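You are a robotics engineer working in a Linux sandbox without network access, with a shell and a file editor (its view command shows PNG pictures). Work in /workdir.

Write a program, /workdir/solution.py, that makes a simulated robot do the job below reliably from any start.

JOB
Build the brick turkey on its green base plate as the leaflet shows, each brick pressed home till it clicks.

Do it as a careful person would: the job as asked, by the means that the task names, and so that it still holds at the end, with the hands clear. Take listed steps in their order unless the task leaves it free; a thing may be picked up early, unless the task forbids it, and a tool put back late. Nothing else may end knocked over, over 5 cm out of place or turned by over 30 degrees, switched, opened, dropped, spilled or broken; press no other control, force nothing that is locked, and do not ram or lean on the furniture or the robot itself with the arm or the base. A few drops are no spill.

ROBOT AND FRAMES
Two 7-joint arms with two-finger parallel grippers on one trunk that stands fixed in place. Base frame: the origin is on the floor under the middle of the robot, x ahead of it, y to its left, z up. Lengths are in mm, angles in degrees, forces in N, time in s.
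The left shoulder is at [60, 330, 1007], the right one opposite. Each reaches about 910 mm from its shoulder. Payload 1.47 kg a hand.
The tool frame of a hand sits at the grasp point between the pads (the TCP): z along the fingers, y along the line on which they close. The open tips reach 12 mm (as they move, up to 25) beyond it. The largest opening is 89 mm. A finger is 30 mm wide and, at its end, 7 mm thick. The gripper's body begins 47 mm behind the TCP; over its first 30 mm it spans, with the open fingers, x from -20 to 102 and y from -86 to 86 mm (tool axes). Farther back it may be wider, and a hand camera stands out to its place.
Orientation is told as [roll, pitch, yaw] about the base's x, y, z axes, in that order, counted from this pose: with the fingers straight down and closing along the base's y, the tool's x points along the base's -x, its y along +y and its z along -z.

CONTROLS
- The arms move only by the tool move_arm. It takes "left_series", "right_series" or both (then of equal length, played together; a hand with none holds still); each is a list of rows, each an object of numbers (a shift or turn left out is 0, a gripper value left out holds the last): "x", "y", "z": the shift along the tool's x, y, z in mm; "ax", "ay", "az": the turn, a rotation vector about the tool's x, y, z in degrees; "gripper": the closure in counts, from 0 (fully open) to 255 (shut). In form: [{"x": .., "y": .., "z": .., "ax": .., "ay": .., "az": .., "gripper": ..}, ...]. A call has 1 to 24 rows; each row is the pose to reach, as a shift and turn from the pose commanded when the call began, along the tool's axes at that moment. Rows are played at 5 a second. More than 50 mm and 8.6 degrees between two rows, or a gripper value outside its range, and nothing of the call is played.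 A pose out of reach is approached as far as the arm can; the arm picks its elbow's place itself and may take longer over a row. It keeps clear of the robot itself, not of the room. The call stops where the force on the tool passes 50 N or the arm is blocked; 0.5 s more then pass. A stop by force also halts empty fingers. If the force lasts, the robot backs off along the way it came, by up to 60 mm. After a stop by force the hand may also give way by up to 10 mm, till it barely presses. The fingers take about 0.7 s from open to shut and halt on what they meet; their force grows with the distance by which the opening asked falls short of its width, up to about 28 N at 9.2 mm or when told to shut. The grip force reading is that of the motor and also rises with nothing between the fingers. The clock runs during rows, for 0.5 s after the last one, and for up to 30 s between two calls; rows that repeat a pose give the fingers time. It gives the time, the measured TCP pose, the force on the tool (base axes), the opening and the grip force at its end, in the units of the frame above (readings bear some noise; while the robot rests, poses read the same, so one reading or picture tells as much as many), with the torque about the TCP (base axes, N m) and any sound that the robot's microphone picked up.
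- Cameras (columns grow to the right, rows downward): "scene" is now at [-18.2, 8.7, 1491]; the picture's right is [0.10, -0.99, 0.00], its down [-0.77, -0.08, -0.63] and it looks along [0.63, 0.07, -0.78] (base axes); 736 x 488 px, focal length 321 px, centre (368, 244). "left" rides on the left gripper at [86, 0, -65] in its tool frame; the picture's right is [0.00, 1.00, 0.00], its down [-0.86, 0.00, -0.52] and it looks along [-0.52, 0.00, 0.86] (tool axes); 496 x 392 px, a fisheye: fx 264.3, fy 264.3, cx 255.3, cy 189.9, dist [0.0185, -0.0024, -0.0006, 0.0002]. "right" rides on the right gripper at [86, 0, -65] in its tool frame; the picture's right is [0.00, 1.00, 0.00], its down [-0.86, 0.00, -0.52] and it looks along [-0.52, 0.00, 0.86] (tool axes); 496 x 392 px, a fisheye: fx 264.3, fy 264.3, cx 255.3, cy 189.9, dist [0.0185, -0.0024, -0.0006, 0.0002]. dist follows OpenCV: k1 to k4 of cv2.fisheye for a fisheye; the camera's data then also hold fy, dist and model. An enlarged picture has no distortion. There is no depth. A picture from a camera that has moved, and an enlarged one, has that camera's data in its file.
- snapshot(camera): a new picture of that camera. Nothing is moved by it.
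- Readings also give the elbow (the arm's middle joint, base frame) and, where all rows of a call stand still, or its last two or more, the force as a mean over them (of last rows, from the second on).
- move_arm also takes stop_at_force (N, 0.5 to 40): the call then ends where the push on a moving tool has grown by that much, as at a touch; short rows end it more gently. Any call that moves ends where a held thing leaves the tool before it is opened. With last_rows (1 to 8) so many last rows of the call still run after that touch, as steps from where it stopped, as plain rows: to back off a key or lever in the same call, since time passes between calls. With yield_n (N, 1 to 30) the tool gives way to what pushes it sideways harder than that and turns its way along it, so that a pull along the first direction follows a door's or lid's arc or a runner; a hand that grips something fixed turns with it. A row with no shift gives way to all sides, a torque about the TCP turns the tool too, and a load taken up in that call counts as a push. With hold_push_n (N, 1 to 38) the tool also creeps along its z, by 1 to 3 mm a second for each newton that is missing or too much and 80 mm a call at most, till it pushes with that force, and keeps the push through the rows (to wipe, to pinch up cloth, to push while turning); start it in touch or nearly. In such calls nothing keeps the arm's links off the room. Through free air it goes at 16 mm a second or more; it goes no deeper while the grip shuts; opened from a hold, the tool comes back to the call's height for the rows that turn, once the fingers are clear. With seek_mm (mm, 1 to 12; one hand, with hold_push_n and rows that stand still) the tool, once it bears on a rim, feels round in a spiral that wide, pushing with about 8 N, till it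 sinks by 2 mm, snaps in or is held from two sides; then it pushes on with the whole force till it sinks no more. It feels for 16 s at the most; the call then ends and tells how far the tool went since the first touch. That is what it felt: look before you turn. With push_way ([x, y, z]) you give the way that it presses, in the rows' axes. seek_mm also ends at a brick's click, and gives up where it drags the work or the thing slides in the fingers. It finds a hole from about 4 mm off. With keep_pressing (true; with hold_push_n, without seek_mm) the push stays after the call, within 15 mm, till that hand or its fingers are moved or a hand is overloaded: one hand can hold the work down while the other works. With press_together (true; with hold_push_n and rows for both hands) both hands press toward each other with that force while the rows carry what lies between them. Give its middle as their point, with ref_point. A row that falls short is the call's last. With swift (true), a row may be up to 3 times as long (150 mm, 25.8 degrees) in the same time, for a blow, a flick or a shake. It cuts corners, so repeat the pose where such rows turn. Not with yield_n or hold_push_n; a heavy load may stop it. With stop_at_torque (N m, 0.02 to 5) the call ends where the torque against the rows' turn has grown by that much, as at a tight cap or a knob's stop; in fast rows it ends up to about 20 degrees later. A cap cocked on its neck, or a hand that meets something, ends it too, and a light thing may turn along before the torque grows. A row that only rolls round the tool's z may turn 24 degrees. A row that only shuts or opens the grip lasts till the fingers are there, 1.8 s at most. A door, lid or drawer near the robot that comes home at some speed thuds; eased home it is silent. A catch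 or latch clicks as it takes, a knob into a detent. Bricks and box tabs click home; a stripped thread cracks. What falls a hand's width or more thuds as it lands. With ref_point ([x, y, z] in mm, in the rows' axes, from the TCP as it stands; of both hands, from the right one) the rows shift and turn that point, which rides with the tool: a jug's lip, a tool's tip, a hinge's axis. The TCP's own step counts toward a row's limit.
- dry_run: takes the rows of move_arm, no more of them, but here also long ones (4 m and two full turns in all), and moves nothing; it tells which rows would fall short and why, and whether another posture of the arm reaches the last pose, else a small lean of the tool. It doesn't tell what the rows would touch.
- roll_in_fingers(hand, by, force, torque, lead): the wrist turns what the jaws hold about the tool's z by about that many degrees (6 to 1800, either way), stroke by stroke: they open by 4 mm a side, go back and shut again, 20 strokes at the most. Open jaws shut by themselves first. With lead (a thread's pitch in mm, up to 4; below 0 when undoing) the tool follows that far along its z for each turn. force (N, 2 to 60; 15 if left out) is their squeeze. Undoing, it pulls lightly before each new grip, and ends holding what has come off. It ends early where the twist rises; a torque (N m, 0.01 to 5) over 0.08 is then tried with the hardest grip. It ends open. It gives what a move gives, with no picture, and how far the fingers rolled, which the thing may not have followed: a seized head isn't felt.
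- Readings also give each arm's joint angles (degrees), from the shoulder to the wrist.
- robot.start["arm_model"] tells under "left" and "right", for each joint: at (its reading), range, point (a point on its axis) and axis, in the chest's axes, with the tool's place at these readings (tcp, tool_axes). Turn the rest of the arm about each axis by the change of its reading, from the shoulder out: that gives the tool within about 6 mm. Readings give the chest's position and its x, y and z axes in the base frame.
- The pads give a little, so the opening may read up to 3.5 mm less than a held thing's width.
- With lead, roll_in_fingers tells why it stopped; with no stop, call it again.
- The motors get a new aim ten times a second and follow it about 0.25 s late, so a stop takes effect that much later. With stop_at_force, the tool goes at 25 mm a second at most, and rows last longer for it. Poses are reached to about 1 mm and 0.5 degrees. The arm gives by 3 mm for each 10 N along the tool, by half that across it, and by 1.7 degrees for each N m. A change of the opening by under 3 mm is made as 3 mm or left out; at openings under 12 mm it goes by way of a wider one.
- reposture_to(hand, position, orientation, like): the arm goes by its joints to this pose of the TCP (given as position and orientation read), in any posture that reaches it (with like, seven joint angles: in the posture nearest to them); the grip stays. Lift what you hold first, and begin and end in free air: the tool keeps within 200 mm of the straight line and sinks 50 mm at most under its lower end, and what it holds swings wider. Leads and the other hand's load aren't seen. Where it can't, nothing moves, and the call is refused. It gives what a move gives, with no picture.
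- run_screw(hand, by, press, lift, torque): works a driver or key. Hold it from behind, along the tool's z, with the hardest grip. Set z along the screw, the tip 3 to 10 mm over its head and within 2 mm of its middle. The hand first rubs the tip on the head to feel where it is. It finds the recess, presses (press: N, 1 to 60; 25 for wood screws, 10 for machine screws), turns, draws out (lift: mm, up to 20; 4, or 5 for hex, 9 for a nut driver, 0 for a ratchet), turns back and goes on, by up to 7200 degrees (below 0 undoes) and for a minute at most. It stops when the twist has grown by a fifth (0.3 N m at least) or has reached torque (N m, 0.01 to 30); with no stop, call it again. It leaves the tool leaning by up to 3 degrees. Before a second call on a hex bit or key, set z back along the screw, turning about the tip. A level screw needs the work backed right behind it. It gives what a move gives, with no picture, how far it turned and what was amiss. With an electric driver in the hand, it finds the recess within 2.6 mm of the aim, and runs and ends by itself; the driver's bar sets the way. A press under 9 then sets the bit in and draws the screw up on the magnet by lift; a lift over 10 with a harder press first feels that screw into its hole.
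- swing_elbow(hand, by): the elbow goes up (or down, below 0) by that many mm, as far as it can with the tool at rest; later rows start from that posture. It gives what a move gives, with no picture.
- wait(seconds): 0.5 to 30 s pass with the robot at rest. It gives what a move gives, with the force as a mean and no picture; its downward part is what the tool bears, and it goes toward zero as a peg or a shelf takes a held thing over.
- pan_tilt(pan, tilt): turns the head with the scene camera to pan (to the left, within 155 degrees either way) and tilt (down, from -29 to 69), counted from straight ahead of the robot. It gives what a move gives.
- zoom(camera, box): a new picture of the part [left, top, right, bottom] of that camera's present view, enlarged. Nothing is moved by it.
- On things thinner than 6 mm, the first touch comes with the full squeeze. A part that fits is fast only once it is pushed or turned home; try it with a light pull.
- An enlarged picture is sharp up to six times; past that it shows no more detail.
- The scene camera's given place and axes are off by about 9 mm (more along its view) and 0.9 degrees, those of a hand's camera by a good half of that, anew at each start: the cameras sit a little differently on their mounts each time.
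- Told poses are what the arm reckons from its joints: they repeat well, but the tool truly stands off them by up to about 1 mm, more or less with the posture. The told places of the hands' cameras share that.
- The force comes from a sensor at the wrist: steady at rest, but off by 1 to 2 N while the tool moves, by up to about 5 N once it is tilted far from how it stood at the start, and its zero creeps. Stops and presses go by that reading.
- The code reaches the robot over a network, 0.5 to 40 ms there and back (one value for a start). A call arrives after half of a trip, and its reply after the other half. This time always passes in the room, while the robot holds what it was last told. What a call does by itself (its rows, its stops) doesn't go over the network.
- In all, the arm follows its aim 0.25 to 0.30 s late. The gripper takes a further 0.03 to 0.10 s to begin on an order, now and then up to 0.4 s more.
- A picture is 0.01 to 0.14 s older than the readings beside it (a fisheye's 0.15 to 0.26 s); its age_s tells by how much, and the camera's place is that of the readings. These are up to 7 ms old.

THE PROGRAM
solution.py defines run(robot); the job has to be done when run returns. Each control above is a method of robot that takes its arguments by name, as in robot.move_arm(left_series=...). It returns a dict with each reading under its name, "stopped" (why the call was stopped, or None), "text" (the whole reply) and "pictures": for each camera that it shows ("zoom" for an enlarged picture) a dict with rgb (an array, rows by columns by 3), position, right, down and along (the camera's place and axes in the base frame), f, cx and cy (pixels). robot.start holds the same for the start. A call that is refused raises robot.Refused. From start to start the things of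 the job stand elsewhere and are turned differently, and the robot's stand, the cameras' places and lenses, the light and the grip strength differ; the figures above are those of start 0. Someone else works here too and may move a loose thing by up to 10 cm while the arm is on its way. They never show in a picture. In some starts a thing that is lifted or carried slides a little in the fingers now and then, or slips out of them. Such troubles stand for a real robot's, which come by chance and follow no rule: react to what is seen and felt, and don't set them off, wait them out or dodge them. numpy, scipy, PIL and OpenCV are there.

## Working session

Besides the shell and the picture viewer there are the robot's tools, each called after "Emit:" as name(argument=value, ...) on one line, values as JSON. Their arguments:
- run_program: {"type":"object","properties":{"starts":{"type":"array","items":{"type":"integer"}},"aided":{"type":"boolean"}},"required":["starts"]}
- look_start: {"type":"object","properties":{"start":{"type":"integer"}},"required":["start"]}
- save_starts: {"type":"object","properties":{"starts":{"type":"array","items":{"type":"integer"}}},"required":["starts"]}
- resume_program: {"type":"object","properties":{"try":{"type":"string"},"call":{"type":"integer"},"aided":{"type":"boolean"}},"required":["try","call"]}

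Start 0 reads:
clock: 0.0
left_position: [470.6, 339.4, 1006.0]
left_orientation: [0.0, 0.0, 0.0]
left_ft_force: [0.0, 0.0, 0.0]
left_moment: [0.0, 0.0, 0.0]
left_width: 88.8
left_grasp_force: 0.0
left_joint angles: [72.6, -31.5, -61.4, 122.3, -28.2, 75.9, -157.3]
left_elbow: [65.0, 469.1, 1270.1]
right_position: [373.5, -118.3, 1070.9]
right_orientation: [0.0, 0.0, 0.0]
right_ft_force: [0.0, 0.0, 0.0]
right_moment: [0.0, 0.0, 0.0]
right_width: 88.8
right_grasp_force: 0.1
right_joint angles: [62.2, -21.5, -23.1, 119.4, -8.3, 80.7, -138.0]
right_elbow: [48.9, -395.0, 1296.9]
chest position: [-0.2, 0.1, 1007.0]
chest axes: [[1.0, 0.0, 0.0], [0.0, 1.0, 0.0], [0.0, 0.0, 1.0]]
head pan, tilt: [5.9, 50.9]
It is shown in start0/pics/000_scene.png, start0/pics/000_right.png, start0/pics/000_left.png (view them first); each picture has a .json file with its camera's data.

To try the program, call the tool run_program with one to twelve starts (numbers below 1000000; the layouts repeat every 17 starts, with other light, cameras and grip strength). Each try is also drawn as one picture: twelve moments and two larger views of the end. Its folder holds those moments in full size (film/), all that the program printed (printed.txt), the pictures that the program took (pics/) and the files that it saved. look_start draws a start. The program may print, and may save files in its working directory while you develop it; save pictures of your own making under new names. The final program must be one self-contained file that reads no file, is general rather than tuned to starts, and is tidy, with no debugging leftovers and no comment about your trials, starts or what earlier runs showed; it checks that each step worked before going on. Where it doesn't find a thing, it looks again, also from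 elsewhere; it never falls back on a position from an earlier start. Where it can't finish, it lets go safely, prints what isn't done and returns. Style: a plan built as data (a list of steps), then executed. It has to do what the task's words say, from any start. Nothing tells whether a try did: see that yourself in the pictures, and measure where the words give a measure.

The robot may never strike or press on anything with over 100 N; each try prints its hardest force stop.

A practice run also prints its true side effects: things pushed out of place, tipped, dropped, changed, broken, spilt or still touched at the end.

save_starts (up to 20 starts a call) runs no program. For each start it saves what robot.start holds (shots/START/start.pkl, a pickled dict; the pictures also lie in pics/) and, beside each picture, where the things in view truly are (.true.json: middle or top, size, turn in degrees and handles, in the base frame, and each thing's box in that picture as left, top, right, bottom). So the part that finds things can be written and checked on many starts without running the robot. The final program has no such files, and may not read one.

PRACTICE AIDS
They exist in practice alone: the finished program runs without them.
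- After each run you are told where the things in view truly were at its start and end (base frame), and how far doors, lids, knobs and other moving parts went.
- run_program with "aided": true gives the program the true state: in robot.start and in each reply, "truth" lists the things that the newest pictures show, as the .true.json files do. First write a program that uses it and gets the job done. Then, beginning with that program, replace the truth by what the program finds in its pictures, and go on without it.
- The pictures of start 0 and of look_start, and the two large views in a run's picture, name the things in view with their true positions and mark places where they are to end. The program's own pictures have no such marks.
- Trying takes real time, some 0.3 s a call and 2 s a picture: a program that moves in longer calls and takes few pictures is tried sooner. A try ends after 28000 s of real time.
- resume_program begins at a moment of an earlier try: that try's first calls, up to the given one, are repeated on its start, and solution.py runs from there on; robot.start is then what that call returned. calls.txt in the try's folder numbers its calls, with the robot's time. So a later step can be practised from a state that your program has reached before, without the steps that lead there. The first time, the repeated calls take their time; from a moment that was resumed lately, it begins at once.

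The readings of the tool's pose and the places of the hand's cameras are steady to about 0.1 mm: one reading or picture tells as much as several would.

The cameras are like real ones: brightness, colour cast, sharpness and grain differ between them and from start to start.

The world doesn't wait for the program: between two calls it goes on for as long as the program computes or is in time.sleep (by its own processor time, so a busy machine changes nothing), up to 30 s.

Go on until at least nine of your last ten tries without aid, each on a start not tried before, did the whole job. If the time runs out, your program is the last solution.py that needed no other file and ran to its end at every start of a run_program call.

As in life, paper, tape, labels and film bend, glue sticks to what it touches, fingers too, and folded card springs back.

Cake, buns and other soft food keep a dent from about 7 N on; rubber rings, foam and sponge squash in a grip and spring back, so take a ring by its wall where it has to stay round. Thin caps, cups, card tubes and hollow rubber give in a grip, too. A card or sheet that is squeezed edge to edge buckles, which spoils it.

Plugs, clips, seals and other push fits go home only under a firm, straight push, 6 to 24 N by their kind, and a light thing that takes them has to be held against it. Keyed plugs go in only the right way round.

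```bash
cd /workdir; ls -laR . | head -50; cat start0/pics/*.json; nproc; free -g; python3 -c "import cv2, numpy, scipy; print(cv2.__version__, numpy.__version__, scipy.__version__)"; python3 --version
```

```text
.:
total 16
drwxr-xr-x  4 agent agent 4096 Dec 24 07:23 .
drwxr-xr-x 22 root  root  4096 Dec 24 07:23 ..
drwxr-xr-x  2 agent agent 4096 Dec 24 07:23 pics
drwxr-xr-x  3 agent agent 4096 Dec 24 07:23 start0

./pics:
total 8
drwxr-xr-x 2 agent agent 4096 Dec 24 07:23 .
drwxr-xr-x 4 agent agent 4096 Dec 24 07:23 ..

./start0:
total 12
drwxr-xr-x 3 agent agent 4096 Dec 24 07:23 .
drwxr-xr-x 4 agent agent 4096 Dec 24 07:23 ..
drwxr-xr-x 2 agent agent 4096 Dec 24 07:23 pics

./start0/pics:
total 1124
drwxr-xr-x 2 agent agent   4096 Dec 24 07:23 .
drwxr-xr-x 3 agent agent   4096 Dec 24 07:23 ..
-rw-r--r-- 1 agent agent    269 Jan  1  1970 000_left.json
-rw-r--r-- 1 agent agent 291330 Jan  1  1970 000_left.png
-rw-r--r-- 1 agent agent    271 Jan  1  1970 000_right.json
-rw-r--r-- 1 agent agent 280506 Jan  1  1970 000_right.png
-rw-r--r-- 1 agent agent    193 Jan  1  1970 000_scene.json
-rw-r--r-- 1 agent agent 549515 Jan  1  1970 000_scene.png
{"position": [384.3, 339.9, 1070.1], "right": [0.0011, 1.0, 0.001], "down": [0.8561, -0.0014, 0.5169], "along": [0.5169, 0.0003, -0.8561], "f": 264.3, "cx": 255.3, "cy": 189.9, "fy": 264.3, "dist": [0.0185, -0.0024, -0.0006, 0.0002], "model": "fisheye", "age_s": 0.233}{"position": [287.7, -117.9, 1135.5], "right": [0.0022, 1.0, 0.001], "down": [0.8562, -0.0024, 0.5167], "along": [0.5167, -0.0003, -0.8562], "f": 264.3, "cx": 255.3, "cy": 189.9, "fy": 264.3, "dist": [0.0185, -0.0024, -0.0006, 0.0002], "model": "fisheye", "age_s": 0.202}{"position": [-18.2, 8.7, 1491.0], "right": [0.1034, -0.9946, 0.0], "down": [-0.7717, -0.0802, -0.6309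], "along": [0.6275, 0.0652, -0.7759], "f": 320.9, "cx": 368.0, "cy": 244.0, "age_s": 0.03}2
               total        used        free      shared  buff/cache   available
Mem:               3           0           3           0           0           3
Swap:              0           0           0
4.12.0 2.3.5 1.16.1
Python 3.13.15
```

View /workdir/start0/pics/000_scene.png

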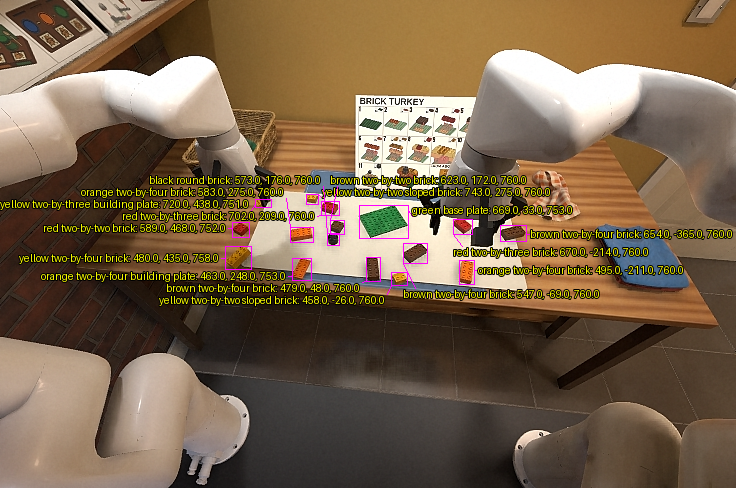

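View /workdir/start0/pics/000_right.png

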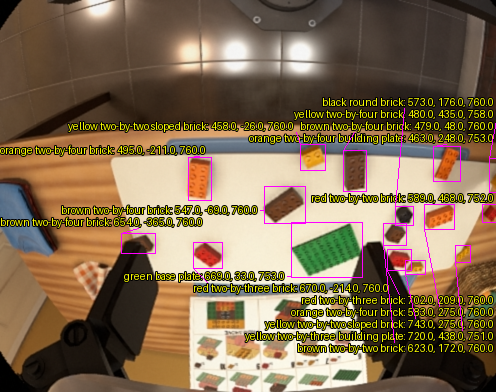

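View /workdir/start0/pics/000_left.png

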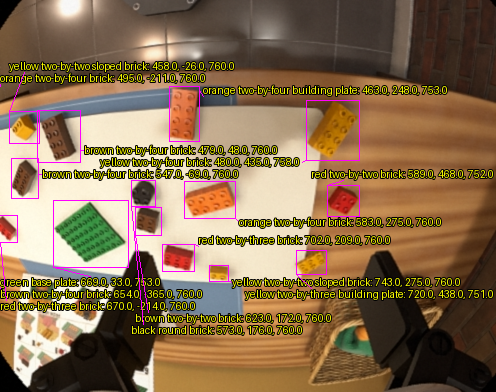

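Emit:
save_starts(starts=[0,1,2,3,4,5,6,7,8,9,10,11,12,13,14,15,16])

```text
shots/0: start.pkl, pics/000_scene.true.json, pics/000_right.true.json, pics/000_left.true.json
shots/1: start.pkl, pics/000_scene.true.json, pics/000_right.true.json, pics/000_left.true.json
shots/2: start.pkl, pics/000_scene.true.json, pics/000_right.true.json, pics/000_left.true.json
shots/3: start.pkl, pics/000_scene.true.json, pics/000_right.true.json, pics/000_left.true.json
shots/4: start.pkl, pics/000_scene.true.json, pics/000_right.true.json, pics/000_left.true.json
shots/5: start.pkl, pics/000_scene.true.json, pics/000_right.true.json, pics/000_left.true.json
shots/6: start.pkl, pics/000_scene.true.json, pics/000_right.true.json, pics/000_left.true.json
shots/7: start.pkl, pics/000_scene.true.json, pics/000_right.true.json, pics/000_left.true.json
shots/8: start.pkl, pics/000_scene.true.json, pics/000_right.true.json, pics/000_left.true.json
shots/9: start.pkl, pics/000_scene.true.json, pics/000_right.true.json, pics/000_left.true.json
shots/10: start.pkl, pics/000_scene.true.json, pics/000_right.true.json, pics/000_left.true.json
shots/11: start.pkl, pics/000_scene.true.json, pics/000_right.true.json, pics/000_left.true.json
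shots/12: start.pkl, pics/000_scene.true.json, pics/000_right.true.json, pics/000_left.true.json
shots/13: start.pkl, pics/000_scene.true.json, pics/000_right.true.json, pics/000_left.true.json
shots/14: start.pkl, pics/000_scene.true.json, pics/000_right.true.json, pics/000_left.true.json
shots/15: start.pkl, pics/000_scene.true.json, pics/000_right.true.json, pics/000_left.true.json
shots/16: start.pkl, pics/000_scene.true.json, pics/000_right.true.json, pics/000_left.true.json
```

Emit:
look_start(start=1)

```text
clock: 0.0
left_position: [361.0, 290.0, 1094.3]
left_orientation: [-0.1, 0.0, 0.0]
left_ft_force: [0.0, 0.0, 0.0]
left_moment: [0.0, 0.0, 0.0]
left_width: 88.9
left_grasp_force: 0.1
left_joint angles: [69.5, -48.6, -37.3, 124.4, -27.2, 96.8, -140.7]
left_elbow: [22.8, 521.0, 1232.2]
right_position: [390.8, -26.1, 1092.3]
right_orientation: [0.0, 0.0, 0.0]
right_ft_force: [0.0, 0.0, 0.0]
right_moment: [0.0, 0.0, 0.0]
right_width: 88.9
right_grasp_force: 0.0
right_joint angles: [38.2, -5.6, 4.1, 102.5, 0.4, 83.0, -137.7]
right_elbow: [76.1, -311.9, 1304.2]
chest position: [-0.1, -0.1, 1007.0]
chest axes: [[1.0, 0.0, 0.0], [0.0, 1.0, 0.0], [0.0, 0.0, 1.0]]
head pan, tilt: [5.9, 49.1]
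pictures: runs/002_start1/pics/000_scene.png, runs/002_start1/pics/000_right.png, runs/002_start1/pics/000_left.png
```

```bash
cd /workdir; ls -R shots/0 runs; cat shots/0/pics/000_scene.true.json; echo; python3 -c "
import pickle
d=pickle.load(open('shots/0/start.pkl','rb'))
for k,v in d.items():
    if k=='pictures':
        for c,p in v.items(): print(c,{a:(b.shape if a=='rgb' else b) for a,b in p.items()})
    else: print(k,repr(v))
"
```

```text
runs:
002_start1

runs/002_start1:
pics

runs/002_start1/pics:
000_left.json
000_left.png
000_right.json
000_right.png
000_scene.json
000_scene.png

shots/0:
pics
start.pkl

shots/0/pics:
000_left.json
000_left.png
000_left.true.json
000_right.json
000_right.png
000_right.true.json
000_scene.json
000_scene.png
000_scene.true.json
{"time_s": 0.0, "things": [{"name": "green base plate", "centre": [669.0, 33.0, 753.0], "size": [128.0, 96.0, 11.0], "yaw": -61.0, "tilt": 0, "foot_top_z": [748.0, 759.0], "box": [359, 205, 408, 238]}, {"name": "orange two-by-four building plate", "centre": [463.0, 248.0, 753.0], "size": [64.0, 32.0, 11.0], "yaw": 171.0, "tilt": 0, "foot_top_z": [748.0, 759.0], "box": [292, 258, 311, 280]}, {"name": "brown two-by-four brick", "centre": [479.0, 48.0, 760.0], "size": [64.0, 32.0, 23.0], "yaw": -170.0, "tilt": 0, "foot_top_z": [748.0, 771.0], "box": [366, 257, 380, 281]}, {"name": "brown two-by-four brick", "centre": [654.0, -365.0, 760.0], "size": [64.0, 32.0, 23.0], "yaw": 112.0, "tilt": 0, "foot_top_z": [748.0, 771.0], "box": [500, 225, 526, 241]}, {"name": "red two-by-three brick", "centre": [670.0, -214.0, 760.0], "size": [48.0, 32.0, 23.0], "yaw": 42.0, "tilt": 0, "foot_top_z": [748.0, 771.0], "box": [453, 219, 472, 234]}, {"name": "red two-by-three brick", "centre": [702.0, 209.0, 760.0], "size":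 [48.0, 32.0, 23.0], "yaw": -106.0, "tilt": 0, "foot_top_z": [748.0, 771.0], "box": [321, 201, 339, 215]}, {"name": "brown two-by-four brick", "centre": [547.0, -69.0, 760.0], "size": [64.0, 32.0, 23.0], "yaw": -49.0, "tilt": 0, "foot_top_z": [748.0, 771.0], "box": [403, 243, 427, 263]}, {"name": "orange two-by-four brick", "centre": [495.0, -211.0, 760.0], "size": [64.0, 32.0, 23.0], "yaw": -11.0, "tilt": 0, "foot_top_z": [748.0, 771.0], "box": [459, 260, 474, 284]}, {"name": "orange two-by-four brick", "centre": [583.0, 275.0, 760.0], "size": [64.0, 32.0, 23.0], "yaw": 108.0, "tilt": 0, "foot_top_z": [748.0, 771.0], "box": [290, 227, 313, 242]}, {"name": "yellow two-by-four brick", "centre": [480.0, 435.0, 758.0], "size": [64.0, 32.0, 23.0], "yaw": -30.0, "tilt": 12, "foot_top_z": [740.0, 776.0], "box": [225, 246, 251, 269]}, {"name": "yellow two-by-two sloped brick", "centre": [458.0, -26.0, 760.0], "size": [32.0, 32.0, 23.0], "yaw": 26.0, "tilt": 0, "foot_top_z": [748.0, 771.0], "box": [391, 272, 407, 285]}, {"name": "yellow two-by-two sloped brick", "centre": [743.0, 275.0, 760.0], "size": [32.0, 32.0, 23.0], "yaw": -7.0, "tilt": 0, "foot_top_z": [748.0, 771.0], "box": [306, 194, 318, 204]}, {"name": "red two-by-two brick", "centre": [589.0, 468.0, 752.0], "size": [32.0, 32.0, 23.0], "yaw": -26.0, "tilt": 0, "foot_top_z": [740.0, 763.0], "box": [232, 222, 249, 237]}, {"name": "yellow two-by-three building plate", "centre": [720.0, 438.0, 751.0], "size": [48.0, 32.0, 11.0], "yaw": -59.0, "tilt": 11, "foot_top_z": [740.0, 762.0], "box": [255, 199, 271, 207]}, {"name": "brown two-by-two brick", "centre": [623.0, 172.0, 760.0], "size": [32.0, 32.0, 23.0], "yaw": -18.0, "tilt": 0, "foot_top_z": [748.0, 771.0], "box": [330, 220, 344, 234]}, {"name": "black round brick", "centre":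 [573.0, 176.0, 760.0], "size": [32.0, 32.0, 23.0], "yaw": -92.0, "tilt": 0, "foot_top_z": [748.0, 771.0], "box": [327, 233, 339, 245]}]}
stopped None
text 'clock: 0.0\nleft_position: [470.6, 339.4, 1006.0]\nleft_orientation: [0.0, 0.0, 0.0]\nleft_ft_force: [0.0, 0.0, 0.0]\nleft_moment: [0.0, 0.0, 0.0]\nleft_width: 88.8\nleft_grasp_force: 0.0\nleft_joint angles: [72.6, -31.5, -61.4, 122.3, -28.2, 75.9, -157.3]\nleft_elbow: [65.0, 469.1, 1270.1]\nright_position: [373.5, -118.3, 1070.9]\nright_orientation: [0.0, 0.0, 0.0]\nright_ft_force: [0.0, 0.0, 0.0]\nright_moment: [0.0, 0.0, 0.0]\nright_width: 88.8\nright_grasp_force: 0.1\nright_joint angles: [62.2, -21.5, -23.1, 119.4, -8.3, 80.7, -138.0]\nright_elbow: [48.9, -395.0, 1296.9]\nchest position: [-0.2, 0.1, 1007.0]\nchest axes: [[1.0, 0.0, 0.0], [0.0, 1.0, 0.0], [0.0, 0.0, 1.0]]\nhead pan, tilt: [5.9, 50.9]'
clock 0.0
left_position [470.6, 339.4, 1006.0]
left_orientation [0.0, 0.0, 0.0]
left_ft_force [0.0, 0.0, 0.0]
left_moment [0.0, 0.0, 0.0]
left_width 88.8
left_grasp_force 0.0
left_joint angles [72.6, -31.5, -61.4, 122.3, -28.2, 75.9, -157.3]
left_elbow [65.0, 469.1, 1270.1]
right_position [373.5, -118.3, 1070.9]
right_orientation [0.0, 0.0, 0.0]
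right_ft_force [0.0, 0.0, 0.0]
right_moment [0.0, 0.0, 0.0]
right_width 88.8
right_grasp_force 0.1
right_joint angles [62.2, -21.5, -23.1, 119.4, -8.3, 80.7, -138.0]
right_elbow [48.9, -395.0, 1296.9]
chest position [-0.2, 0.1, 1007.0]
chest axes [[1.0, 0.0, 0.0], [0.0, 1.0, 0.0], [0.0, 0.0, 1.0]]
head pan, tilt [5.9, 50.9]
scene {'position': array([ -18.2,    8.7, 1491. ]), 'right': array([ 0.1034, -0.9946,  0.    ]), 'down': array([-0.7717, -0.0802, -0.6309]), 'along': array([ 0.6275,  0.0652, -0.7759]), 'f': 320.9, 'cx': 368.0, 'cy': 244.0, 'age_s': 0.03, 'rgb': (488, 736, 3)}
right {'position': array([ 287.7, -117.9, 1135.5]), 'right': array([0.0022, 1.    , 0.001 ]), 'down': array([ 0.8562, -0.0024,  0.5167]), 'along': array([ 5.167e-01, -3.000e-04, -8.562e-01]), 'f': 264.3, 'cx': 255.3, 'cy': 189.9, 'fy': 264.3, 'dist': array([ 0.0185, -0.0024, -0.0006,  0.0002]), 'model': 'fisheye', 'age_s': 0.202, 'rgb': (392, 496, 3)}
left {'position': array([ 384.3,  339.9, 1070.1]), 'right': array([0.0011, 1.    , 0.001 ]), 'down': array([ 0.8561, -0.0014,  0.5169]), 'along': array([ 5.169e-01,  3.000e-04, -8.561e-01]), 'f': 264.3, 'cx': 255.3, 'cy': 189.9, 'fy': 264.3, 'dist': array([ 0.0185, -0.0024, -0.0006,  0.0002]), 'model': 'fisheye', 'age_s': 0.233, 'rgb': (392, 496, 3)}
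arm_model {'left': {'at': [72.59, -31.47, -61.36, 122.29, -28.22, 75.89, -157.33], 'range': [[-175.0, 175.0], [-116.0, 118.0], [-175.0, 175.0], [-3.0, 181.0], [-175.0, 175.0], [-95.0, 178.0], [-175.0, 175.0]], 'point': [[60.0, 330.0, 0.0], [60.0, 330.0, 0.0], [14.2, 476.0, 249.9], [64.6, 469.3, 263.0], [400.6, 368.5, 245.7], [400.6, 368.5, 245.7], [470.7, 339.3, 148.6]], 'axis': [[0.0, 0.0, -1.0], [0.9542, 0.2991, 0.0], [0.1562, -0.4981, -0.8529], [0.2335, 0.8577, -0.4582], [-0.8947, 0.374, 0.2441], [0.3857, 0.9226, 0.0004], [0.0002, -0.0005, 1.0]], 'slides': [False, False, False, False, False, False, False], 'tcp': [470.6, 339.3, -1.2], 'tool_axes': [[-1.0, 0.0003, 0.0002], [0.0003, 1.0, 0.0005], [-0.0002, 0.0005, -1.0]]}, 'right': {'at': [62.21, -21.54, -23.08, 119.36, -8.35, 80.7, -138.01], 'range': [[-175.0, 175.0], [-116.0, 118.0], [-175.0, 175.0], [-3.0, 181.0], [-175.0, 175.0], [-95.0, 178.0], [-175.0, 175.0]], 'point': [[60.0, -330.0, 0.0], [60.0, -330.0, 0.0], [9.9, -425.2, 272.5], [49.0, -395.0, 290.3], [317.1, -169.1, 310.5], [317.1, -169.1, 310.5], [373.6, -118.3, 213.5]], 'axis': [[0.0, 0.0, 1.0], [-0.8847, 0.4662, 0.0], [-0.1712, -0.3248, 0.9302], [-0.6439, 0.7515, 0.1439], [0.7338, 0.6598, -0.1618], [-0.6685, 0.7437, 0.0006], [-0.0005, 0.0004, -1.0]], 'slides': [False, False, False, False, False, False, False], 'tcp': [373.5, -118.2, 63.7], 'tool_axes': [[-1.0, 0.0006, 0.0005], [0.0006, 1.0, 0.0004], [-0.0005, 0.0004, -1.0]]}}
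```

View /workdir/runs/002_start1/pics/000_scene.png

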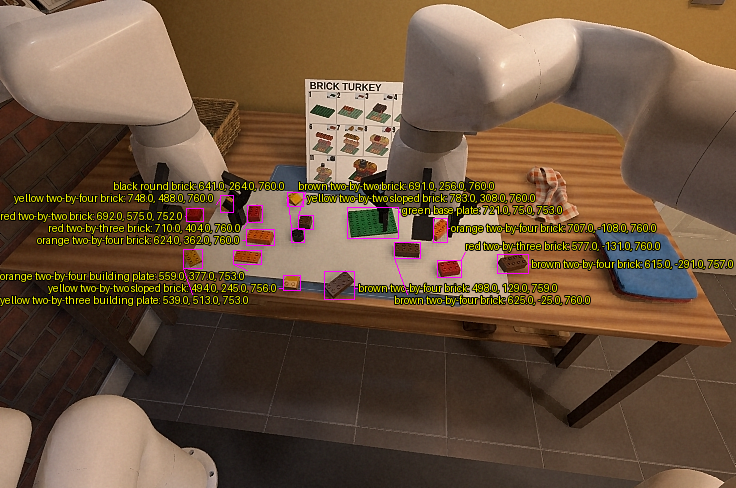

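```bash
cd /workdir; python3 -c "
import json,pickle
for s in range(17):
    T={}
    for c in ['scene','left','right']:
        for t in json.load(open(f'shots/{s}/pics/000_{c}.true.json'))['things']:
            T[(t['name'],tuple(t['centre']))]=t
    d=pickle.load(open(f'shots/{s}/start.pkl','rb'))
    print('START',s,len(T),d['left_position'],d['right_position'],d['head pan, tilt'],d['chest position'])
    for k,t in sorted(T.items()):
        print('   ',t['name'],[int(v) for v in t['centre']],[int(v) for v in t['size']],int(t['yaw']),t['tilt'],t['foot_top_z'])
" > layouts.txt; head -120 layouts.txt; grep START layouts.txt
```

```text
START 0 16 [470.6, 339.4, 1006.0] [373.5, -118.3, 1070.9] [5.9, 50.9] [-0.2, 0.1, 1007.0]
    black round brick [573, 176, 760] [32, 32, 23] -92 0 [748.0, 771.0]
    brown two-by-four brick [479, 48, 760] [64, 32, 23] -170 0 [748.0, 771.0]
    brown two-by-four brick [547, -69, 760] [64, 32, 23] -49 0 [748.0, 771.0]
    brown two-by-four brick [654, -365, 760] [64, 32, 23] 112 0 [748.0, 771.0]
    brown two-by-two brick [623, 172, 760] [32, 32, 23] -18 0 [748.0, 771.0]
    green base plate [669, 33, 753] [128, 96, 11] -61 0 [748.0, 759.0]
    orange two-by-four brick [495, -211, 760] [64, 32, 23] -11 0 [748.0, 771.0]
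    orange two-by-four brick [583, 275, 760] [64, 32, 23] 108 0 [748.0, 771.0]
    orange two-by-four building plate [463, 248, 753] [64, 32, 11] 171 0 [748.0, 759.0]
    red two-by-three brick [670, -214, 760] [48, 32, 23] 42 0 [748.0, 771.0]
    red two-by-three brick [702, 209, 760] [48, 32, 23] -106 0 [748.0, 771.0]
    red two-by-two brick [589, 468, 752] [32, 32, 23] -26 0 [740.0, 763.0]
    yellow two-by-four brick [480, 435, 758] [64, 32, 23] -30 12 [740.0, 776.0]
    yellow two-by-three building plate [720, 438, 751] [48, 32, 11] -59 11 [740.0, 762.0]
    yellow two-by-two sloped brick [458, -26, 760] [32, 32, 23] 26 0 [748.0, 771.0]
    yellow two-by-two sloped brick [743, 275, 760] [32, 32, 23] -7 0 [748.0, 771.0]
START 1 16 [361.0, 290.0, 1094.3] [390.8, -26.1, 1092.3] [5.9, 49.1] [-0.1, -0.1, 1007.0]
    black round brick [641, 264, 760] [32, 32, 23] 42 0 [748.0, 771.0]
    brown two-by-four brick [498, 129, 759] [64, 32, 23] 137 12 [740.0, 777.0]
    brown two-by-four brick [615, -291, 757] [64, 32, 23] 117 9 [740.0, 775.0]
    brown two-by-four brick [625, -25, 760] [64, 32, 23] 93 0 [748.0, 771.0]
    brown two-by-two brick [691, 256, 760] [32, 32, 23] 90 0 [748.0, 771.0]
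    green base plate [721, 75, 753] [128, 96, 11] 104 0 [748.0, 759.0]
    orange two-by-four brick [624, 362, 760] [64, 32, 23] 88 0 [748.0, 771.0]
    orange two-by-four brick [707, -108, 760] [64, 32, 23] 145 0 [748.0, 771.0]
    orange two-by-four building plate [559, 377, 753] [64, 32, 11] 89 0 [748.0, 759.0]
    red two-by-three brick [577, -131, 760] [48, 32, 23] 106 0 [748.0, 771.0]
    red two-by-three brick [710, 404, 760] [48, 32, 23] -168 0 [748.0, 771.0]
    red two-by-two brick [692, 575, 752] [32, 32, 23] -82 0 [740.0, 763.0]
    yellow two-by-four brick [748, 488, 760] [64, 32, 23] -3 0 [748.0, 771.0]
    yellow two-by-three building plate [539, 513, 753] [48, 32, 11] -136 0 [748.0, 759.0]
    yellow two-by-two sloped brick [494, 245, 756] [32, 32, 23] -1 20 [740.0, 773.0]
    yellow two-by-two sloped brick [783, 308, 760] [32, 32, 23] -118 0 [748.0, 771.0]
START 2 16 [451.0, 286.2, 1004.5] [435.6, -156.1, 1026.7] [5.6, 52.4] [0.0, -0.2, 1007.0]
    black round brick [515, 95, 760] [32, 32, 23] 148 0 [748.0, 771.0]
    brown two-by-four brick [413, -189, 760] [64, 32, 23] 99 0 [748.0, 771.0]
    brown two-by-four brick [584, -145, 760] [64, 32, 23] 65 0 [748.0, 771.0]
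    brown two-by-four brick [608, -395, 760] [64, 32, 23] 94 0 [748.0, 771.0]
    brown two-by-two brick [591, 106, 760] [32, 32, 23] 90 0 [748.0, 771.0]
    green base plate [634, -4, 753] [128, 96, 11] 148 0 [748.0, 759.0]
    orange two-by-four brick [540, 199, 760] [64, 32, 23] -81 0 [748.0, 771.0]
    orange two-by-four brick [623, -299, 760] [64, 32, 23] -159 0 [748.0, 771.0]
    orange two-by-four building plate [459, 227, 753] [64, 32, 11] 89 0 [748.0, 759.0]
    red two-by-three brick [550, -253, 760] [48, 32, 23] 80 0 [748.0, 771.0]
    red two-by-three brick [609, 263, 760] [48, 32, 23] 94 0 [748.0, 771.0]
    red two-by-two brick [520, 312, 760] [32, 32, 23] -158 0 [748.0, 771.0]
    yellow two-by-four brick [444, 451, 752] [64, 32, 23] 32 0 [740.0, 763.0]
    yellow two-by-three building plate [664, 338, 753] [48, 32, 11] -30 0 [748.0, 759.0]
    yellow two-by-two sloped brick [410, 80, 760] [32, 32, 23] 32 0 [748.0, 771.0]
    yellow two-by-two sloped brick [649, 195, 760] [32, 32, 23] -134 0 [748.0, 771.0]
START 3 16 [463.3, 223.9, 1001.9] [420.1, -195.3, 1080.4] [3.5, 53.1] [0.2, 0.1, 1006.9]
    black round brick [523, 99, 760] [32, 32, 23] 143 0 [748.0, 771.0]
    brown two-by-four brick [415, -65, 760] [64, 32, 23] 108 0 [748.0, 771.0]
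    brown two-by-four brick [560, -145, 760] [64, 32, 23] -172 0 [748.0, 771.0]
    brown two-by-four brick [564, -363, 760] [64, 32, 23] 23 0 [748.0, 771.0]
    brown two-by-two brick [614, 114, 760] [32, 32, 23] 119 0 [748.0, 771.0]
    green base plate [599, -30, 753] [128, 96, 11] -133 0 [748.0, 759.0]
    orange two-by-four brick [410, 330, 760] [64, 32, 23] -164 0 [748.0, 771.0]
    orange two-by-four brick [632, -287, 760] [64, 32, 23] -166 0 [748.0, 771.0]
    orange two-by-four building plate [439, 244, 753] [64, 32, 11] -105 0 [748.0, 759.0]
    red two-by-three brick [599, -207, 760] [48, 32, 23] 165 0 [748.0, 771.0]
    red two-by-three brick [610, 178, 760] [48, 32, 23] -58 0 [748.0, 771.0]
    red two-by-two brick [616, 357, 760] [32, 32, 23] -103 0 [748.0, 771.0]
    yellow two-by-four brick [542, 329, 760] [64, 32, 23] -58 0 [748.0, 771.0]
    yellow two-by-three building plate [465, 420, 745] [48, 32, 11] 84 0 [740.0, 751.0]
    yellow two-by-two sloped brick [414, 38, 760] [32, 32, 23] -5 0 [748.0, 771.0]
    yellow two-by-two sloped brick [655, 252, 760] [32, 32, 23] 40 0 [748.0, 771.0]
START 4 16 [424.8, 182.9, 1067.7] [431.7, -167.3, 1045.3] [-0.7, 49.1] [-0.0, -0.0, 1007.0]
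    black round brick [596, 45, 760] [32, 32, 23] 63 0 [748.0, 771.0]
    brown two-by-four brick [536, -239, 760] [64, 32, 23] 23 0 [748.0, 771.0]
    brown two-by-four brick [588, -409, 760] [64, 32, 23] -138 0 [748.0, 771.0]
    brown two-by-four brick [699, -224, 760] [64, 32, 23] 167 0 [748.0, 771.0]
    brown two-by-two brick [691, 56, 760] [32, 32, 23] 90 0 [748.0, 771.0]
    green base plate [629, -100, 753] [128, 96, 11] 149 0 [748.0, 759.0]
    orange two-by-four brick [624, 162, 760] [64, 32, 23] 88 0 [748.0, 771.0]
    orange two-by-four brick [724, -317, 760] [64, 32, 23] 143 0 [748.0, 771.0]
    orange two-by-four building plate [759, 131, 753] [64, 32, 11] -7 0 [748.0, 759.0]
    red two-by-three brick [515, -350, 760] [48, 32, 23] 58 0 [748.0, 771.0]
    red two-by-three brick [726, 200, 760] [48, 32, 23] 67 0 [748.0, 771.0]
    red two-by-two brick [671, 284, 760] [32, 32, 23] 69 0 [748.0, 771.0]
    yellow two-by-four brick [566, 380, 752] [64, 32, 23] 175 0 [740.0, 763.0]
    yellow two-by-three building plate [526, 295, 753] [48, 32, 11] 148 0 [748.0, 759.0]
    yellow two-by-two sloped brick [525, 118, 760] [32, 32, 23] -141 0 [748.0, 771.0]
    yellow two-by-two sloped brick [535, 39, 760] [32, 32, 23] 119 0 [748.0, 771.0]
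START 5 16 [405.3, 222.9, 1090.2] [543.2, -254.0, 985.4] [-4.5, 57.5] [0.1, -0.0, 1006.9]
    black round brick [433, 81, 760] [32, 32, 23] -75 0 [748.0, 771.0]
    brown two-by-four brick [360, -195, 760] [64, 32, 23] 29 0 [748.0, 771.0]
    brown two-by-four brick [417, -423, 760] [64, 32, 23] -22 0 [748.0, 771.0]
    brown two-by-four brick [482, -150, 760] [64, 32, 23] 110 0 [748.0, 771.0]
    brown two-by-two brick [484, 98, 760] [32, 32, 23] 90 0 [748.0, 771.0]
    green base plate [516, -42, 753] [128, 96, 11] -172 0 [748.0, 759.0]
    orange two-by-four brick [375, -285, 760] [64, 32, 23] -106 0 [748.0, 771.0]
    orange two-by-four brick [457, 208, 760] [64, 32, 23] 88 0 [748.0, 771.0]
    orange two-by-four building plate [626, 266, 753] [64, 32, 11] 42 0 [748.0, 759.0]
    red two-by-three brick [362, 163, 760] [48, 32, 23] 101 0 [748.0, 771.0]
    red two-by-three brick [499, -272, 760] [48, 32, 23] -113 0 [748.0, 771.0]
    red two-by-two brick [532, 352, 760] [32, 32, 23] 10 0 [748.0, 771.0]
    yellow two-by-four brick [394, 350, 760] [64, 32, 23] 89 0 [748.0, 771.0]
    yellow two-by-three building plate [522, 448, 745] [48, 32, 11] -146 0 [740.0, 751.0]
    yellow two-by-two sloped brick [346, 14, 760] [32, 32, 23] 124 0 [748.0, 771.0]
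    yellow two-by-two sloped brick [626, 160, 760] [32, 32, 23] -81 0 [748.0, 771.0]
START 6 16 [428.1, 175.1, 1006.6] [537.9, -267.0, 990.6] [0.3, 55.2] [-0.2, 0.1, 1007.1]
    black round brick [482, 66, 760] [32, 32, 23] -94 0 [748.0, 771.0]
    brown two-by-four brick [386, -211, 760] [64, 32, 23] -6 0 [748.0, 771.0]
    brown two-by-four brick [438, -427, 760] [64, 32, 23] 10 0 [748.0, 771.0]
    brown two-by-four brick [494, -197, 760] [64, 32, 23] 126 0 [748.0, 771.0]
    brown two-by-two brick [572, 48, 760] [32, 32, 23] 16 0 [748.0, 771.0]
    green base plate [457, -39, 753] [128, 96, 11] -98 0 [748.0, 759.0]
    orange two-by-four brick [379, -315, 760] [64, 32, 23] -103 0 [748.0, 771.0]
    orange two-by-four brick [590, 113, 760] [64, 32, 23] 148 0 [748.0, 771.0]
    orange two-by-four building plate [408, 155, 753] [64, 32, 11] -94 0 [748.0, 759.0]
    red two-by-three brick [513, 151, 760] [48, 32, 23] 41 0 [748.0, 771.0]
    red two-by-three brick [524, -317, 760] [48, 32, 23] 28 0 [748.0, 771.0]
    red two-by-two brick [516, 367, 752] [32, 32, 23] -96 0 [740.0, 763.0]
    yellow two-by-four brick [566, 293, 760] [64, 32, 23] 36 0 [748.0, 771.0]
    yellow two-by-three building plate [485, 282, 753] [48, 32, 11] -41 0 [748.0, 759.0]
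    yellow two-by-two sloped brick [413, 88, 760] [32, 32, 23] 85 0 [748.0, 771.0]
    yellow two-by-two sloped brick [630, 195, 760] [32, 32, 23] 32 0 [748.0, 771.0]
START 7 16 [466.4, 259.1, 984.8] [451.3, -102.4, 1050.6] [-3.2, 52.2] [0.1, -0.2, 1006.9]
START 0 16 [470.6, 339.4, 1006.0] [373.5, -118.3, 1070.9] [5.9, 50.9] [-0.2, 0.1, 1007.0]
START 1 16 [361.0, 290.0, 1094.3] [390.8, -26.1, 1092.3] [5.9, 49.1] [-0.1, -0.1, 1007.0]
START 2 16 [451.0, 286.2, 1004.5] [435.6, -156.1, 1026.7] [5.6, 52.4] [0.0, -0.2, 1007.0]
START 3 16 [463.3, 223.9, 1001.9] [420.1, -195.3, 1080.4] [3.5, 53.1] [0.2, 0.1, 1006.9]
START 4 16 [424.8, 182.9, 1067.7] [431.7, -167.3, 1045.3] [-0.7, 49.1] [-0.0, -0.0, 1007.0]
START 5 16 [405.3, 222.9, 1090.2] [543.2, -254.0, 985.4] [-4.5, 57.5] [0.1, -0.0, 1006.9]
START 6 16 [428.1, 175.1, 1006.6] [537.9, -267.0, 990.6] [0.3, 55.2] [-0.2, 0.1, 1007.1]
START 7 16 [466.4, 259.1, 984.8] [451.3, -102.4, 1050.6] [-3.2, 52.2] [0.1, -0.2, 1006.9]
START 8 16 [307.1, 645.4, 1036.9] [374.6, -114.1, 1079.2] [9.8, 50.2] [0.2, -0.1, 1006.9]
START 9 16 [382.6, 259.6, 1081.7] [450.1, -109.7, 1033.5] [5.5, 52.3] [0.1, -0.1, 1007.0]
START 10 16 [432.1, 167.2, 1076.9] [440.0, -145.8, 1058.2] [-4.1, 54.5] [-0.0, -0.0, 1006.9]
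START 11 16 [438.0, 372.8, 1070.0] [462.6, -11.0, 1065.0] [10.8, 51.2] [-0.0, -0.2, 1006.9]
START 12 16 [424.8, 183.9, 1075.0] [415.4, -203.3, 1093.8] [4.9, 50.9] [-0.0, -0.1, 1006.9]
START 13 16 [496.6, 204.1, 992.8] [398.1, -235.7, 1083.6] [10.0, 41.0] [0.0, 0.0, 1007.0]
START 14 16 [486.1, 402.4, 1053.7] [454.6, -86.4, 999.6] [7.9, 51.6] [0.1, -0.0, 1007.0]
START 15 16 [440.1, 303.0, 1054.1] [443.5, -132.3, 987.9] [7.6, 38.2] [-0.0, -0.0, 1007.1]
START 16 16 [433.6, 420.5, 998.8] [462.5, -4.2, 1026.0] [7.3, 50.7] [-0.2, -0.1, 1006.9]
```

```bash
cd /workdir; cat > solution.py <<'EOF'
import numpy as np, cv2
def run(robot):
    print(robot.start['text'])
    print([m for m in dir(robot) if not m.startswith('_')])
    r=robot.move_arm(right_series=[dict(y=-40*i,x=10*i) for i in range(1,8)])
    print(r['text']); print(r.keys(), r['pictures'].keys())
    r=robot.snapshot(camera='scene')
    print(r['text'])
    r=robot.zoom(camera='scene',box=[340,80,500,200])
    print(r['text']); print({k:(v.shape if k=='rgb' else v) for k,v in r['pictures']['zoom'].items()})
    r=robot.zoom(camera='left',box=[40,180,160,280])
    print(r['text']); print({k:(v.shape if k=='rgb' else v) for k,v in r['pictures']['zoom'].items()})
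EOF
```

```text
(no output)
```

Emit:
run_program(starts=[0], aided=true)

```text
start 0: the program ran to its end; ended at 2 s after 4 calls; force stops 0; side effects: none; picture: runs/003_start0/film.png
truly, at the start (base frame, mm): green base plate middle [669.0, 33.0, 753.0], turned -61.0 degrees; orange two-by-four building plate middle [463.0, 248.0, 753.0], turned 171.0 degrees; brown two-by-four brick middle [479.0, 48.0, 760.0], turned -170.0 degrees; brown two-by-four brick middle [654.0, -365.0, 760.0], turned 112.0 degrees; red two-by-three brick middle [670.0, -214.0, 760.0], turned 42.0 degrees; red two-by-three brick middle [702.0, 209.0, 760.0], turned -106.0 degrees; brown two-by-four brick middle [547.0, -69.0, 760.0], turned -49.0 degrees; orange two-by-four brick middle [495.0, -211.0, 760.0], turned -11.0 degrees; orange two-by-four brick middle [583.0, 275.0, 760.0], turned 108.0 degrees; yellow two-by-four brick middle [480.0, 435.0, 758.0], turned -30.0 degrees; yellow two-by-two sloped brick middle [458.0, -26.0, 760.0], turned 26.0 degrees; yellow two-by-two sloped brick middle [743.0, 275.0, 760.0], turned -7.0 degrees; red two-by-two brick middle [589.0, 468.0, 752.0], turned -26.0 degrees; yellow two-by-three building plate middle [720.0, 438.0, 751.0], turned -59.0 degrees; brown two-by-two brick middle [623.0, 172.0, 760.0], turned -18.0 degrees; black round brick middle [573.0, 176.0, 760.0], turned -92.0 degrees
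truly, at the end (base frame, mm): green base plate middle [669.0, 33.0, 753.0], turned -61.0 degrees; orange two-by-four building plate middle [463.0, 248.0, 753.0], turned 171.0 degrees; brown two-by-four brick middle [479.0, 48.0, 760.0], turned -170.0 degrees; brown two-by-four brick middle [654.0, -365.0, 760.0], turned 112.0 degrees; red two-by-three brick middle [670.0, -214.0, 760.0], turned 42.0 degrees; red two-by-three brick middle [702.0, 209.0, 760.0], turned -106.0 degrees; brown two-by-four brick middle [547.0, -69.0, 760.0], turned -49.0 degrees; orange two-by-four brick middle [495.0, -211.0, 760.0], turned -11.0 degrees; orange two-by-four brick middle [583.0, 275.0, 760.0], turned 108.0 degrees; yellow two-by-four brick middle [480.0, 435.0, 758.0], turned -30.0 degrees; yellow two-by-two sloped brick middle [458.0, -26.0, 760.0], turned 26.0 degrees; yellow two-by-two sloped brick middle [743.0, 275.0, 760.0], turned -7.0 degrees; red two-by-two brick middle [589.0, 468.0, 752.0], turned -26.0 degrees; yellow two-by-three building plate middle [720.0, 438.0, 751.0], turned -59.0 degrees; brown two-by-two brick middle [623.0, 172.0, 760.0], turned -18.0 degrees; black round brick middle [573.0, 176.0, 760.0], turned -92.0 degrees
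: [0.0, 0.0, 0.0]
left_ft_force: [0.0, 0.0, 0.0]
left_moment: [0.0, 0.0, 0.0]
left_width: 88.8
left_grasp_force: 0.0
left_joint angles: [72.6, -31.5, -61.4, 122.3, -28.2, 75.9, -157.3]
left_elbow: [65.0, 469.1, 1270.1]
right_position: [373.5, -118.3, 1070.9]
right_orientation: [0.0, 0.0, 0.0]
right_ft_force: [0.0, 0.0, 0.0]
right_moment: [0.0, 0.0, 0.0]
right_width: 88.8
right_grasp_force: 0.1
right_joint angles: [62.2, -21.5, -23.1, 119.4, -8.3, 80.7, -138.0]
right_elbow: [48.9, -395.0, 1296.9]
chest position: [-0.2, 0.1, 1007.0]
chest axes: [[1.0, 0.0, 0.0], [0.0, 1.0, 0.0], [0.0, 0.0, 1.0]]
head pan, tilt: [5.9, 50.9]
['Refused', 'start']
clock: 2.0
left_position: [470.6, 339.5, 1006.0]
left_orientation: [0.0, 0.0, 0.0]
left_ft_force: [0.0, -0.2, 0.2]
left_moment: [0.02, 0.0, 0.0]
left_width: 88.8
left_grasp_force: 0.0
left_joint angles: [72.6, -31.5, -61.4, 122.3, -28.2, 75.9, -157.3]
left_elbow: [65.0, 469.1, 1270.1]
right_position: [303.0, -398.4, 1070.5]
right_orientation: [0.3, 0.0, 0.0]
right_ft_force: [0.0, 0.0, 0.1]
right_moment: [0.0, 0.01, 0.0]
right_width: 88.8
right_grasp_force: 0.1
right_joint angles: [43.7, -59.3, -32.5, 134.4, -27.7, 99.2, -159.2]
right_elbow: [-86.0, -509.0, 1195.0]
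right joints allow a turn about the tool's z of: [360.0, -80.0]
chest position: [-0.2, 0.1, 1007.0]
chest axes: [[1.0, -0.0001, 0.0], [0.0001, 1.0, 0.0], [0.0, 0.0, 1.0]]
head pan, tilt: [5.9, 50.9]
dict_keys(['stopped', 'text', 'clock', 'left_position', 'left_orientation', 'left_ft_force', 'left_moment', 'left_width', 'left_grasp_force', 'left_joint angles', 'left_elbow', 'right_position', 'right_orientation', 'right_ft_force', 'right_moment', 'right_width', 'right_grasp_force', 'right_joint angles', 'right_elbow', "right joints allow a turn about the tool's z of", 'chest position', 'chest axes', 'head pan, tilt', 'truth', 'pictures']) dict_keys([])
taken
4.07 times; it has an f, cx and cy of its own
{'position': array([ -18.3,    8.6, 1491. ]), 'right': array([ 0.1033, -0.9947,  0.    ]), 'down': array([-0.7717, -0.0801, -0.6309]), 'along': array([ 0.6275,  0.0652, -0.7759]), 'f': 1304.9, 'cx': 156.5, 'cy': 666.9, 'age_s': 0.031, 'rgb': (488, 736, 3)}
2.60 times; it has an f, cx and cy of its own
{'position': array([ 384.3,  339.9, 1070.1]), 'right': array([1.3e-03, 1.0e+00, 9.0e-04]), 'down': array([ 0.8561, -0.0015,  0.5169]), 'along': array([ 5.169e-01,  1.000e-04, -8.561e-01]), 'f': 687.4, 'cx': 754.4, 'cy': 106.4, 'age_s': 0.207, 'rgb': (496, 496, 3)}
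```

```bash
cd /workdir; ls -R runs/003_start0; cat runs/003_start0/calls.txt; tail -n +120 layouts.txt | awk '/START/ || $0 !~ / 0 \[748/'; grep "green base" layouts.txt
```

```text
runs/003_start0:
calls.txt
film
film.png
pics
printed.txt
solution.py

runs/003_start0/film:
00_0s.png
01_0s.png
02_0s.png
03_2s.png
04_2s.png
05_2s.png
06_2s.png
07_2s.png
08_2s.png
09_2s.png
10_2s.png
11_2s.png

runs/003_start0/pics:
000_left.json
000_left.png
000_right.json
000_right.png
000_scene.json
000_scene.png
002_scene.json
002_scene.png
003_zoom.json
003_zoom.png
004_zoom.json
004_zoom.png
1 2.0 s move_arm
2 2.0 s snapshot
3 2.1 s zoom
4 2.1 s zoom
START 7 16 [466.4, 259.1, 984.8] [451.3, -102.4, 1050.6] [-3.2, 52.2] [0.1, -0.2, 1006.9]
    red two-by-two brick [601, 420, 752] [32, 32, 23] -6 0 [740.0, 763.0]
    yellow two-by-two sloped brick [442, 363, 756] [32, 32, 23] 83 17 [740.0, 772.0]
START 8 16 [307.1, 645.4, 1036.9] [374.6, -114.1, 1079.2] [9.8, 50.2] [0.2, -0.1, 1006.9]
    yellow two-by-three building plate [570, 490, 750] [48, 32, 11] 93 12 [740.0, 761.0]
    yellow two-by-two sloped brick [441, 218, 757] [32, 32, 23] 144 14 [740.0, 773.0]
START 9 16 [382.6, 259.6, 1081.7] [450.1, -109.7, 1033.5] [5.5, 52.3] [0.1, -0.1, 1007.0]
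    red two-by-two brick [625, 478, 752] [32, 32, 23] 69 0 [740.0, 763.0]
    yellow two-by-three building plate [458, 483, 745] [48, 32, 11] -41 0 [740.0, 751.0]
    yellow two-by-two sloped brick [395, 403, 757] [32, 32, 23] 7 25 [740.0, 774.0]
START 10 16 [432.1, 167.2, 1076.9] [440.0, -145.8, 1058.2] [-4.1, 54.5] [-0.0, -0.0, 1006.9]
    brown two-by-four brick [503, -499, 752] [64, 32, 23] 151 0 [740.0, 763.0]
    yellow two-by-three building plate [643, 431, 745] [48, 32, 11] 23 0 [740.0, 751.0]
    yellow two-by-two sloped brick [396, 203, 757] [32, 32, 23] -111 18 [740.0, 775.0]
START 11 16 [438.0, 372.8, 1070.0] [462.6, -11.0, 1065.0] [10.8, 51.2] [-0.0, -0.2, 1006.9]
    yellow two-by-four brick [530, 539, 758] [64, 32, 23] -111 10 [740.0, 775.0]
    yellow two-by-three building plate [665, 603, 745] [48, 32, 11] -53 0 [740.0, 751.0]
    yellow two-by-two sloped brick [447, 43, 757] [32, 32, 23] 74 19 [740.0, 775.0]
START 12 16 [424.8, 183.9, 1075.0] [415.4, -203.3, 1093.8] [4.9, 50.9] [-0.0, -0.1, 1006.9]
    brown two-by-four brick [493, -242, 757] [64, 32, 23] -72 13 [740.0, 774.0]
    yellow two-by-four brick [568, 396, 752] [64, 32, 23] 10 0 [740.0, 763.0]
START 13 16 [496.6, 204.1, 992.8] [398.1, -235.7, 1083.6] [10.0, 41.0] [0.0, 0.0, 1007.0]
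    yellow two-by-three building plate [516, 350, 750] [48, 32, 11] 52 9 [740.0, 759.0]
START 14 16 [486.1, 402.4, 1053.7] [454.6, -86.4, 999.6] [7.9, 51.6] [0.1, -0.0, 1007.0]
    brown two-by-four brick [464, -337, 757] [64, 32, 23] 175 17 [740.0, 773.0]
    red two-by-two brick [425, 537, 752] [32, 32, 23] 170 0 [740.0, 763.0]
    yellow two-by-four brick [568, 544, 752] [64, 32, 23] -50 0 [740.0, 763.0]
START 15 16 [440.1, 303.0, 1054.1] [443.5, -132.3, 987.9] [7.6, 38.2] [-0.0, -0.0, 1007.1]
    red two-by-two brick [765, 490, 756] [32, 32, 23] -174 18 [740.0, 772.0]
    yellow two-by-two sloped brick [568, 468, 760] [32, 32, 23] -109 1 [748.0, 772.0]
START 16 16 [433.6, 420.5, 998.8] [462.5, -4.2, 1026.0] [7.3, 50.7] [-0.2, -0.1, 1006.9]
    red two-by-two brick [643, 588, 752] [32, 32, 23] -106 0 [740.0, 763.0]
    yellow two-by-four brick [519, 586, 752] [64, 32, 23] 159 0 [740.0, 763.0]
    green base plate [669, 33, 753] [128, 96, 11] -61 0 [748.0, 759.0]
    green base plate [721, 75, 753] [128, 96, 11] 104 0 [748.0, 759.0]
    green base plate [634, -4, 753] [128, 96, 11] 148 0 [748.0, 759.0]
    green base plate [599, -30, 753] [128, 96, 11] -133 0 [748.0, 759.0]
    green base plate [629, -100, 753] [128, 96, 11] 149 0 [748.0, 759.0]
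    green base plate [516, -42, 753] [128, 96, 11] -172 0 [748.0, 759.0]
    green base plate [457, -39, 753] [128, 96, 11] -98 0 [748.0, 759.0]
    green base plate [564, -7, 753] [128, 96, 11] -154 0 [748.0, 759.0]
    green base plate [667, 95, 753] [128, 96, 11] -95 0 [748.0, 759.0]
    green base plate [601, 4, 753] [128, 96, 11] -126 0 [748.0, 759.0]
    green base plate [555, -25, 753] [128, 96, 11] 90 0 [748.0, 759.0]
    green base plate [624, 136, 753] [128, 96, 11] 133 0 [748.0, 759.0]
    green base plate [687, -89, 753] [128, 96, 11] -134 0 [748.0, 759.0]
    green base plate [659, -85, 753] [128, 96, 11] 61 0 [748.0, 759.0]
    green base plate [585, 81, 753] [128, 96, 11] -98 0 [748.0, 759.0]
    green base plate [729, 89, 753] [128, 96, 11] -20 0 [748.0, 759.0]
    green base plate [636, 110, 753] [128, 96, 11] -24 0 [748.0, 759.0]
```

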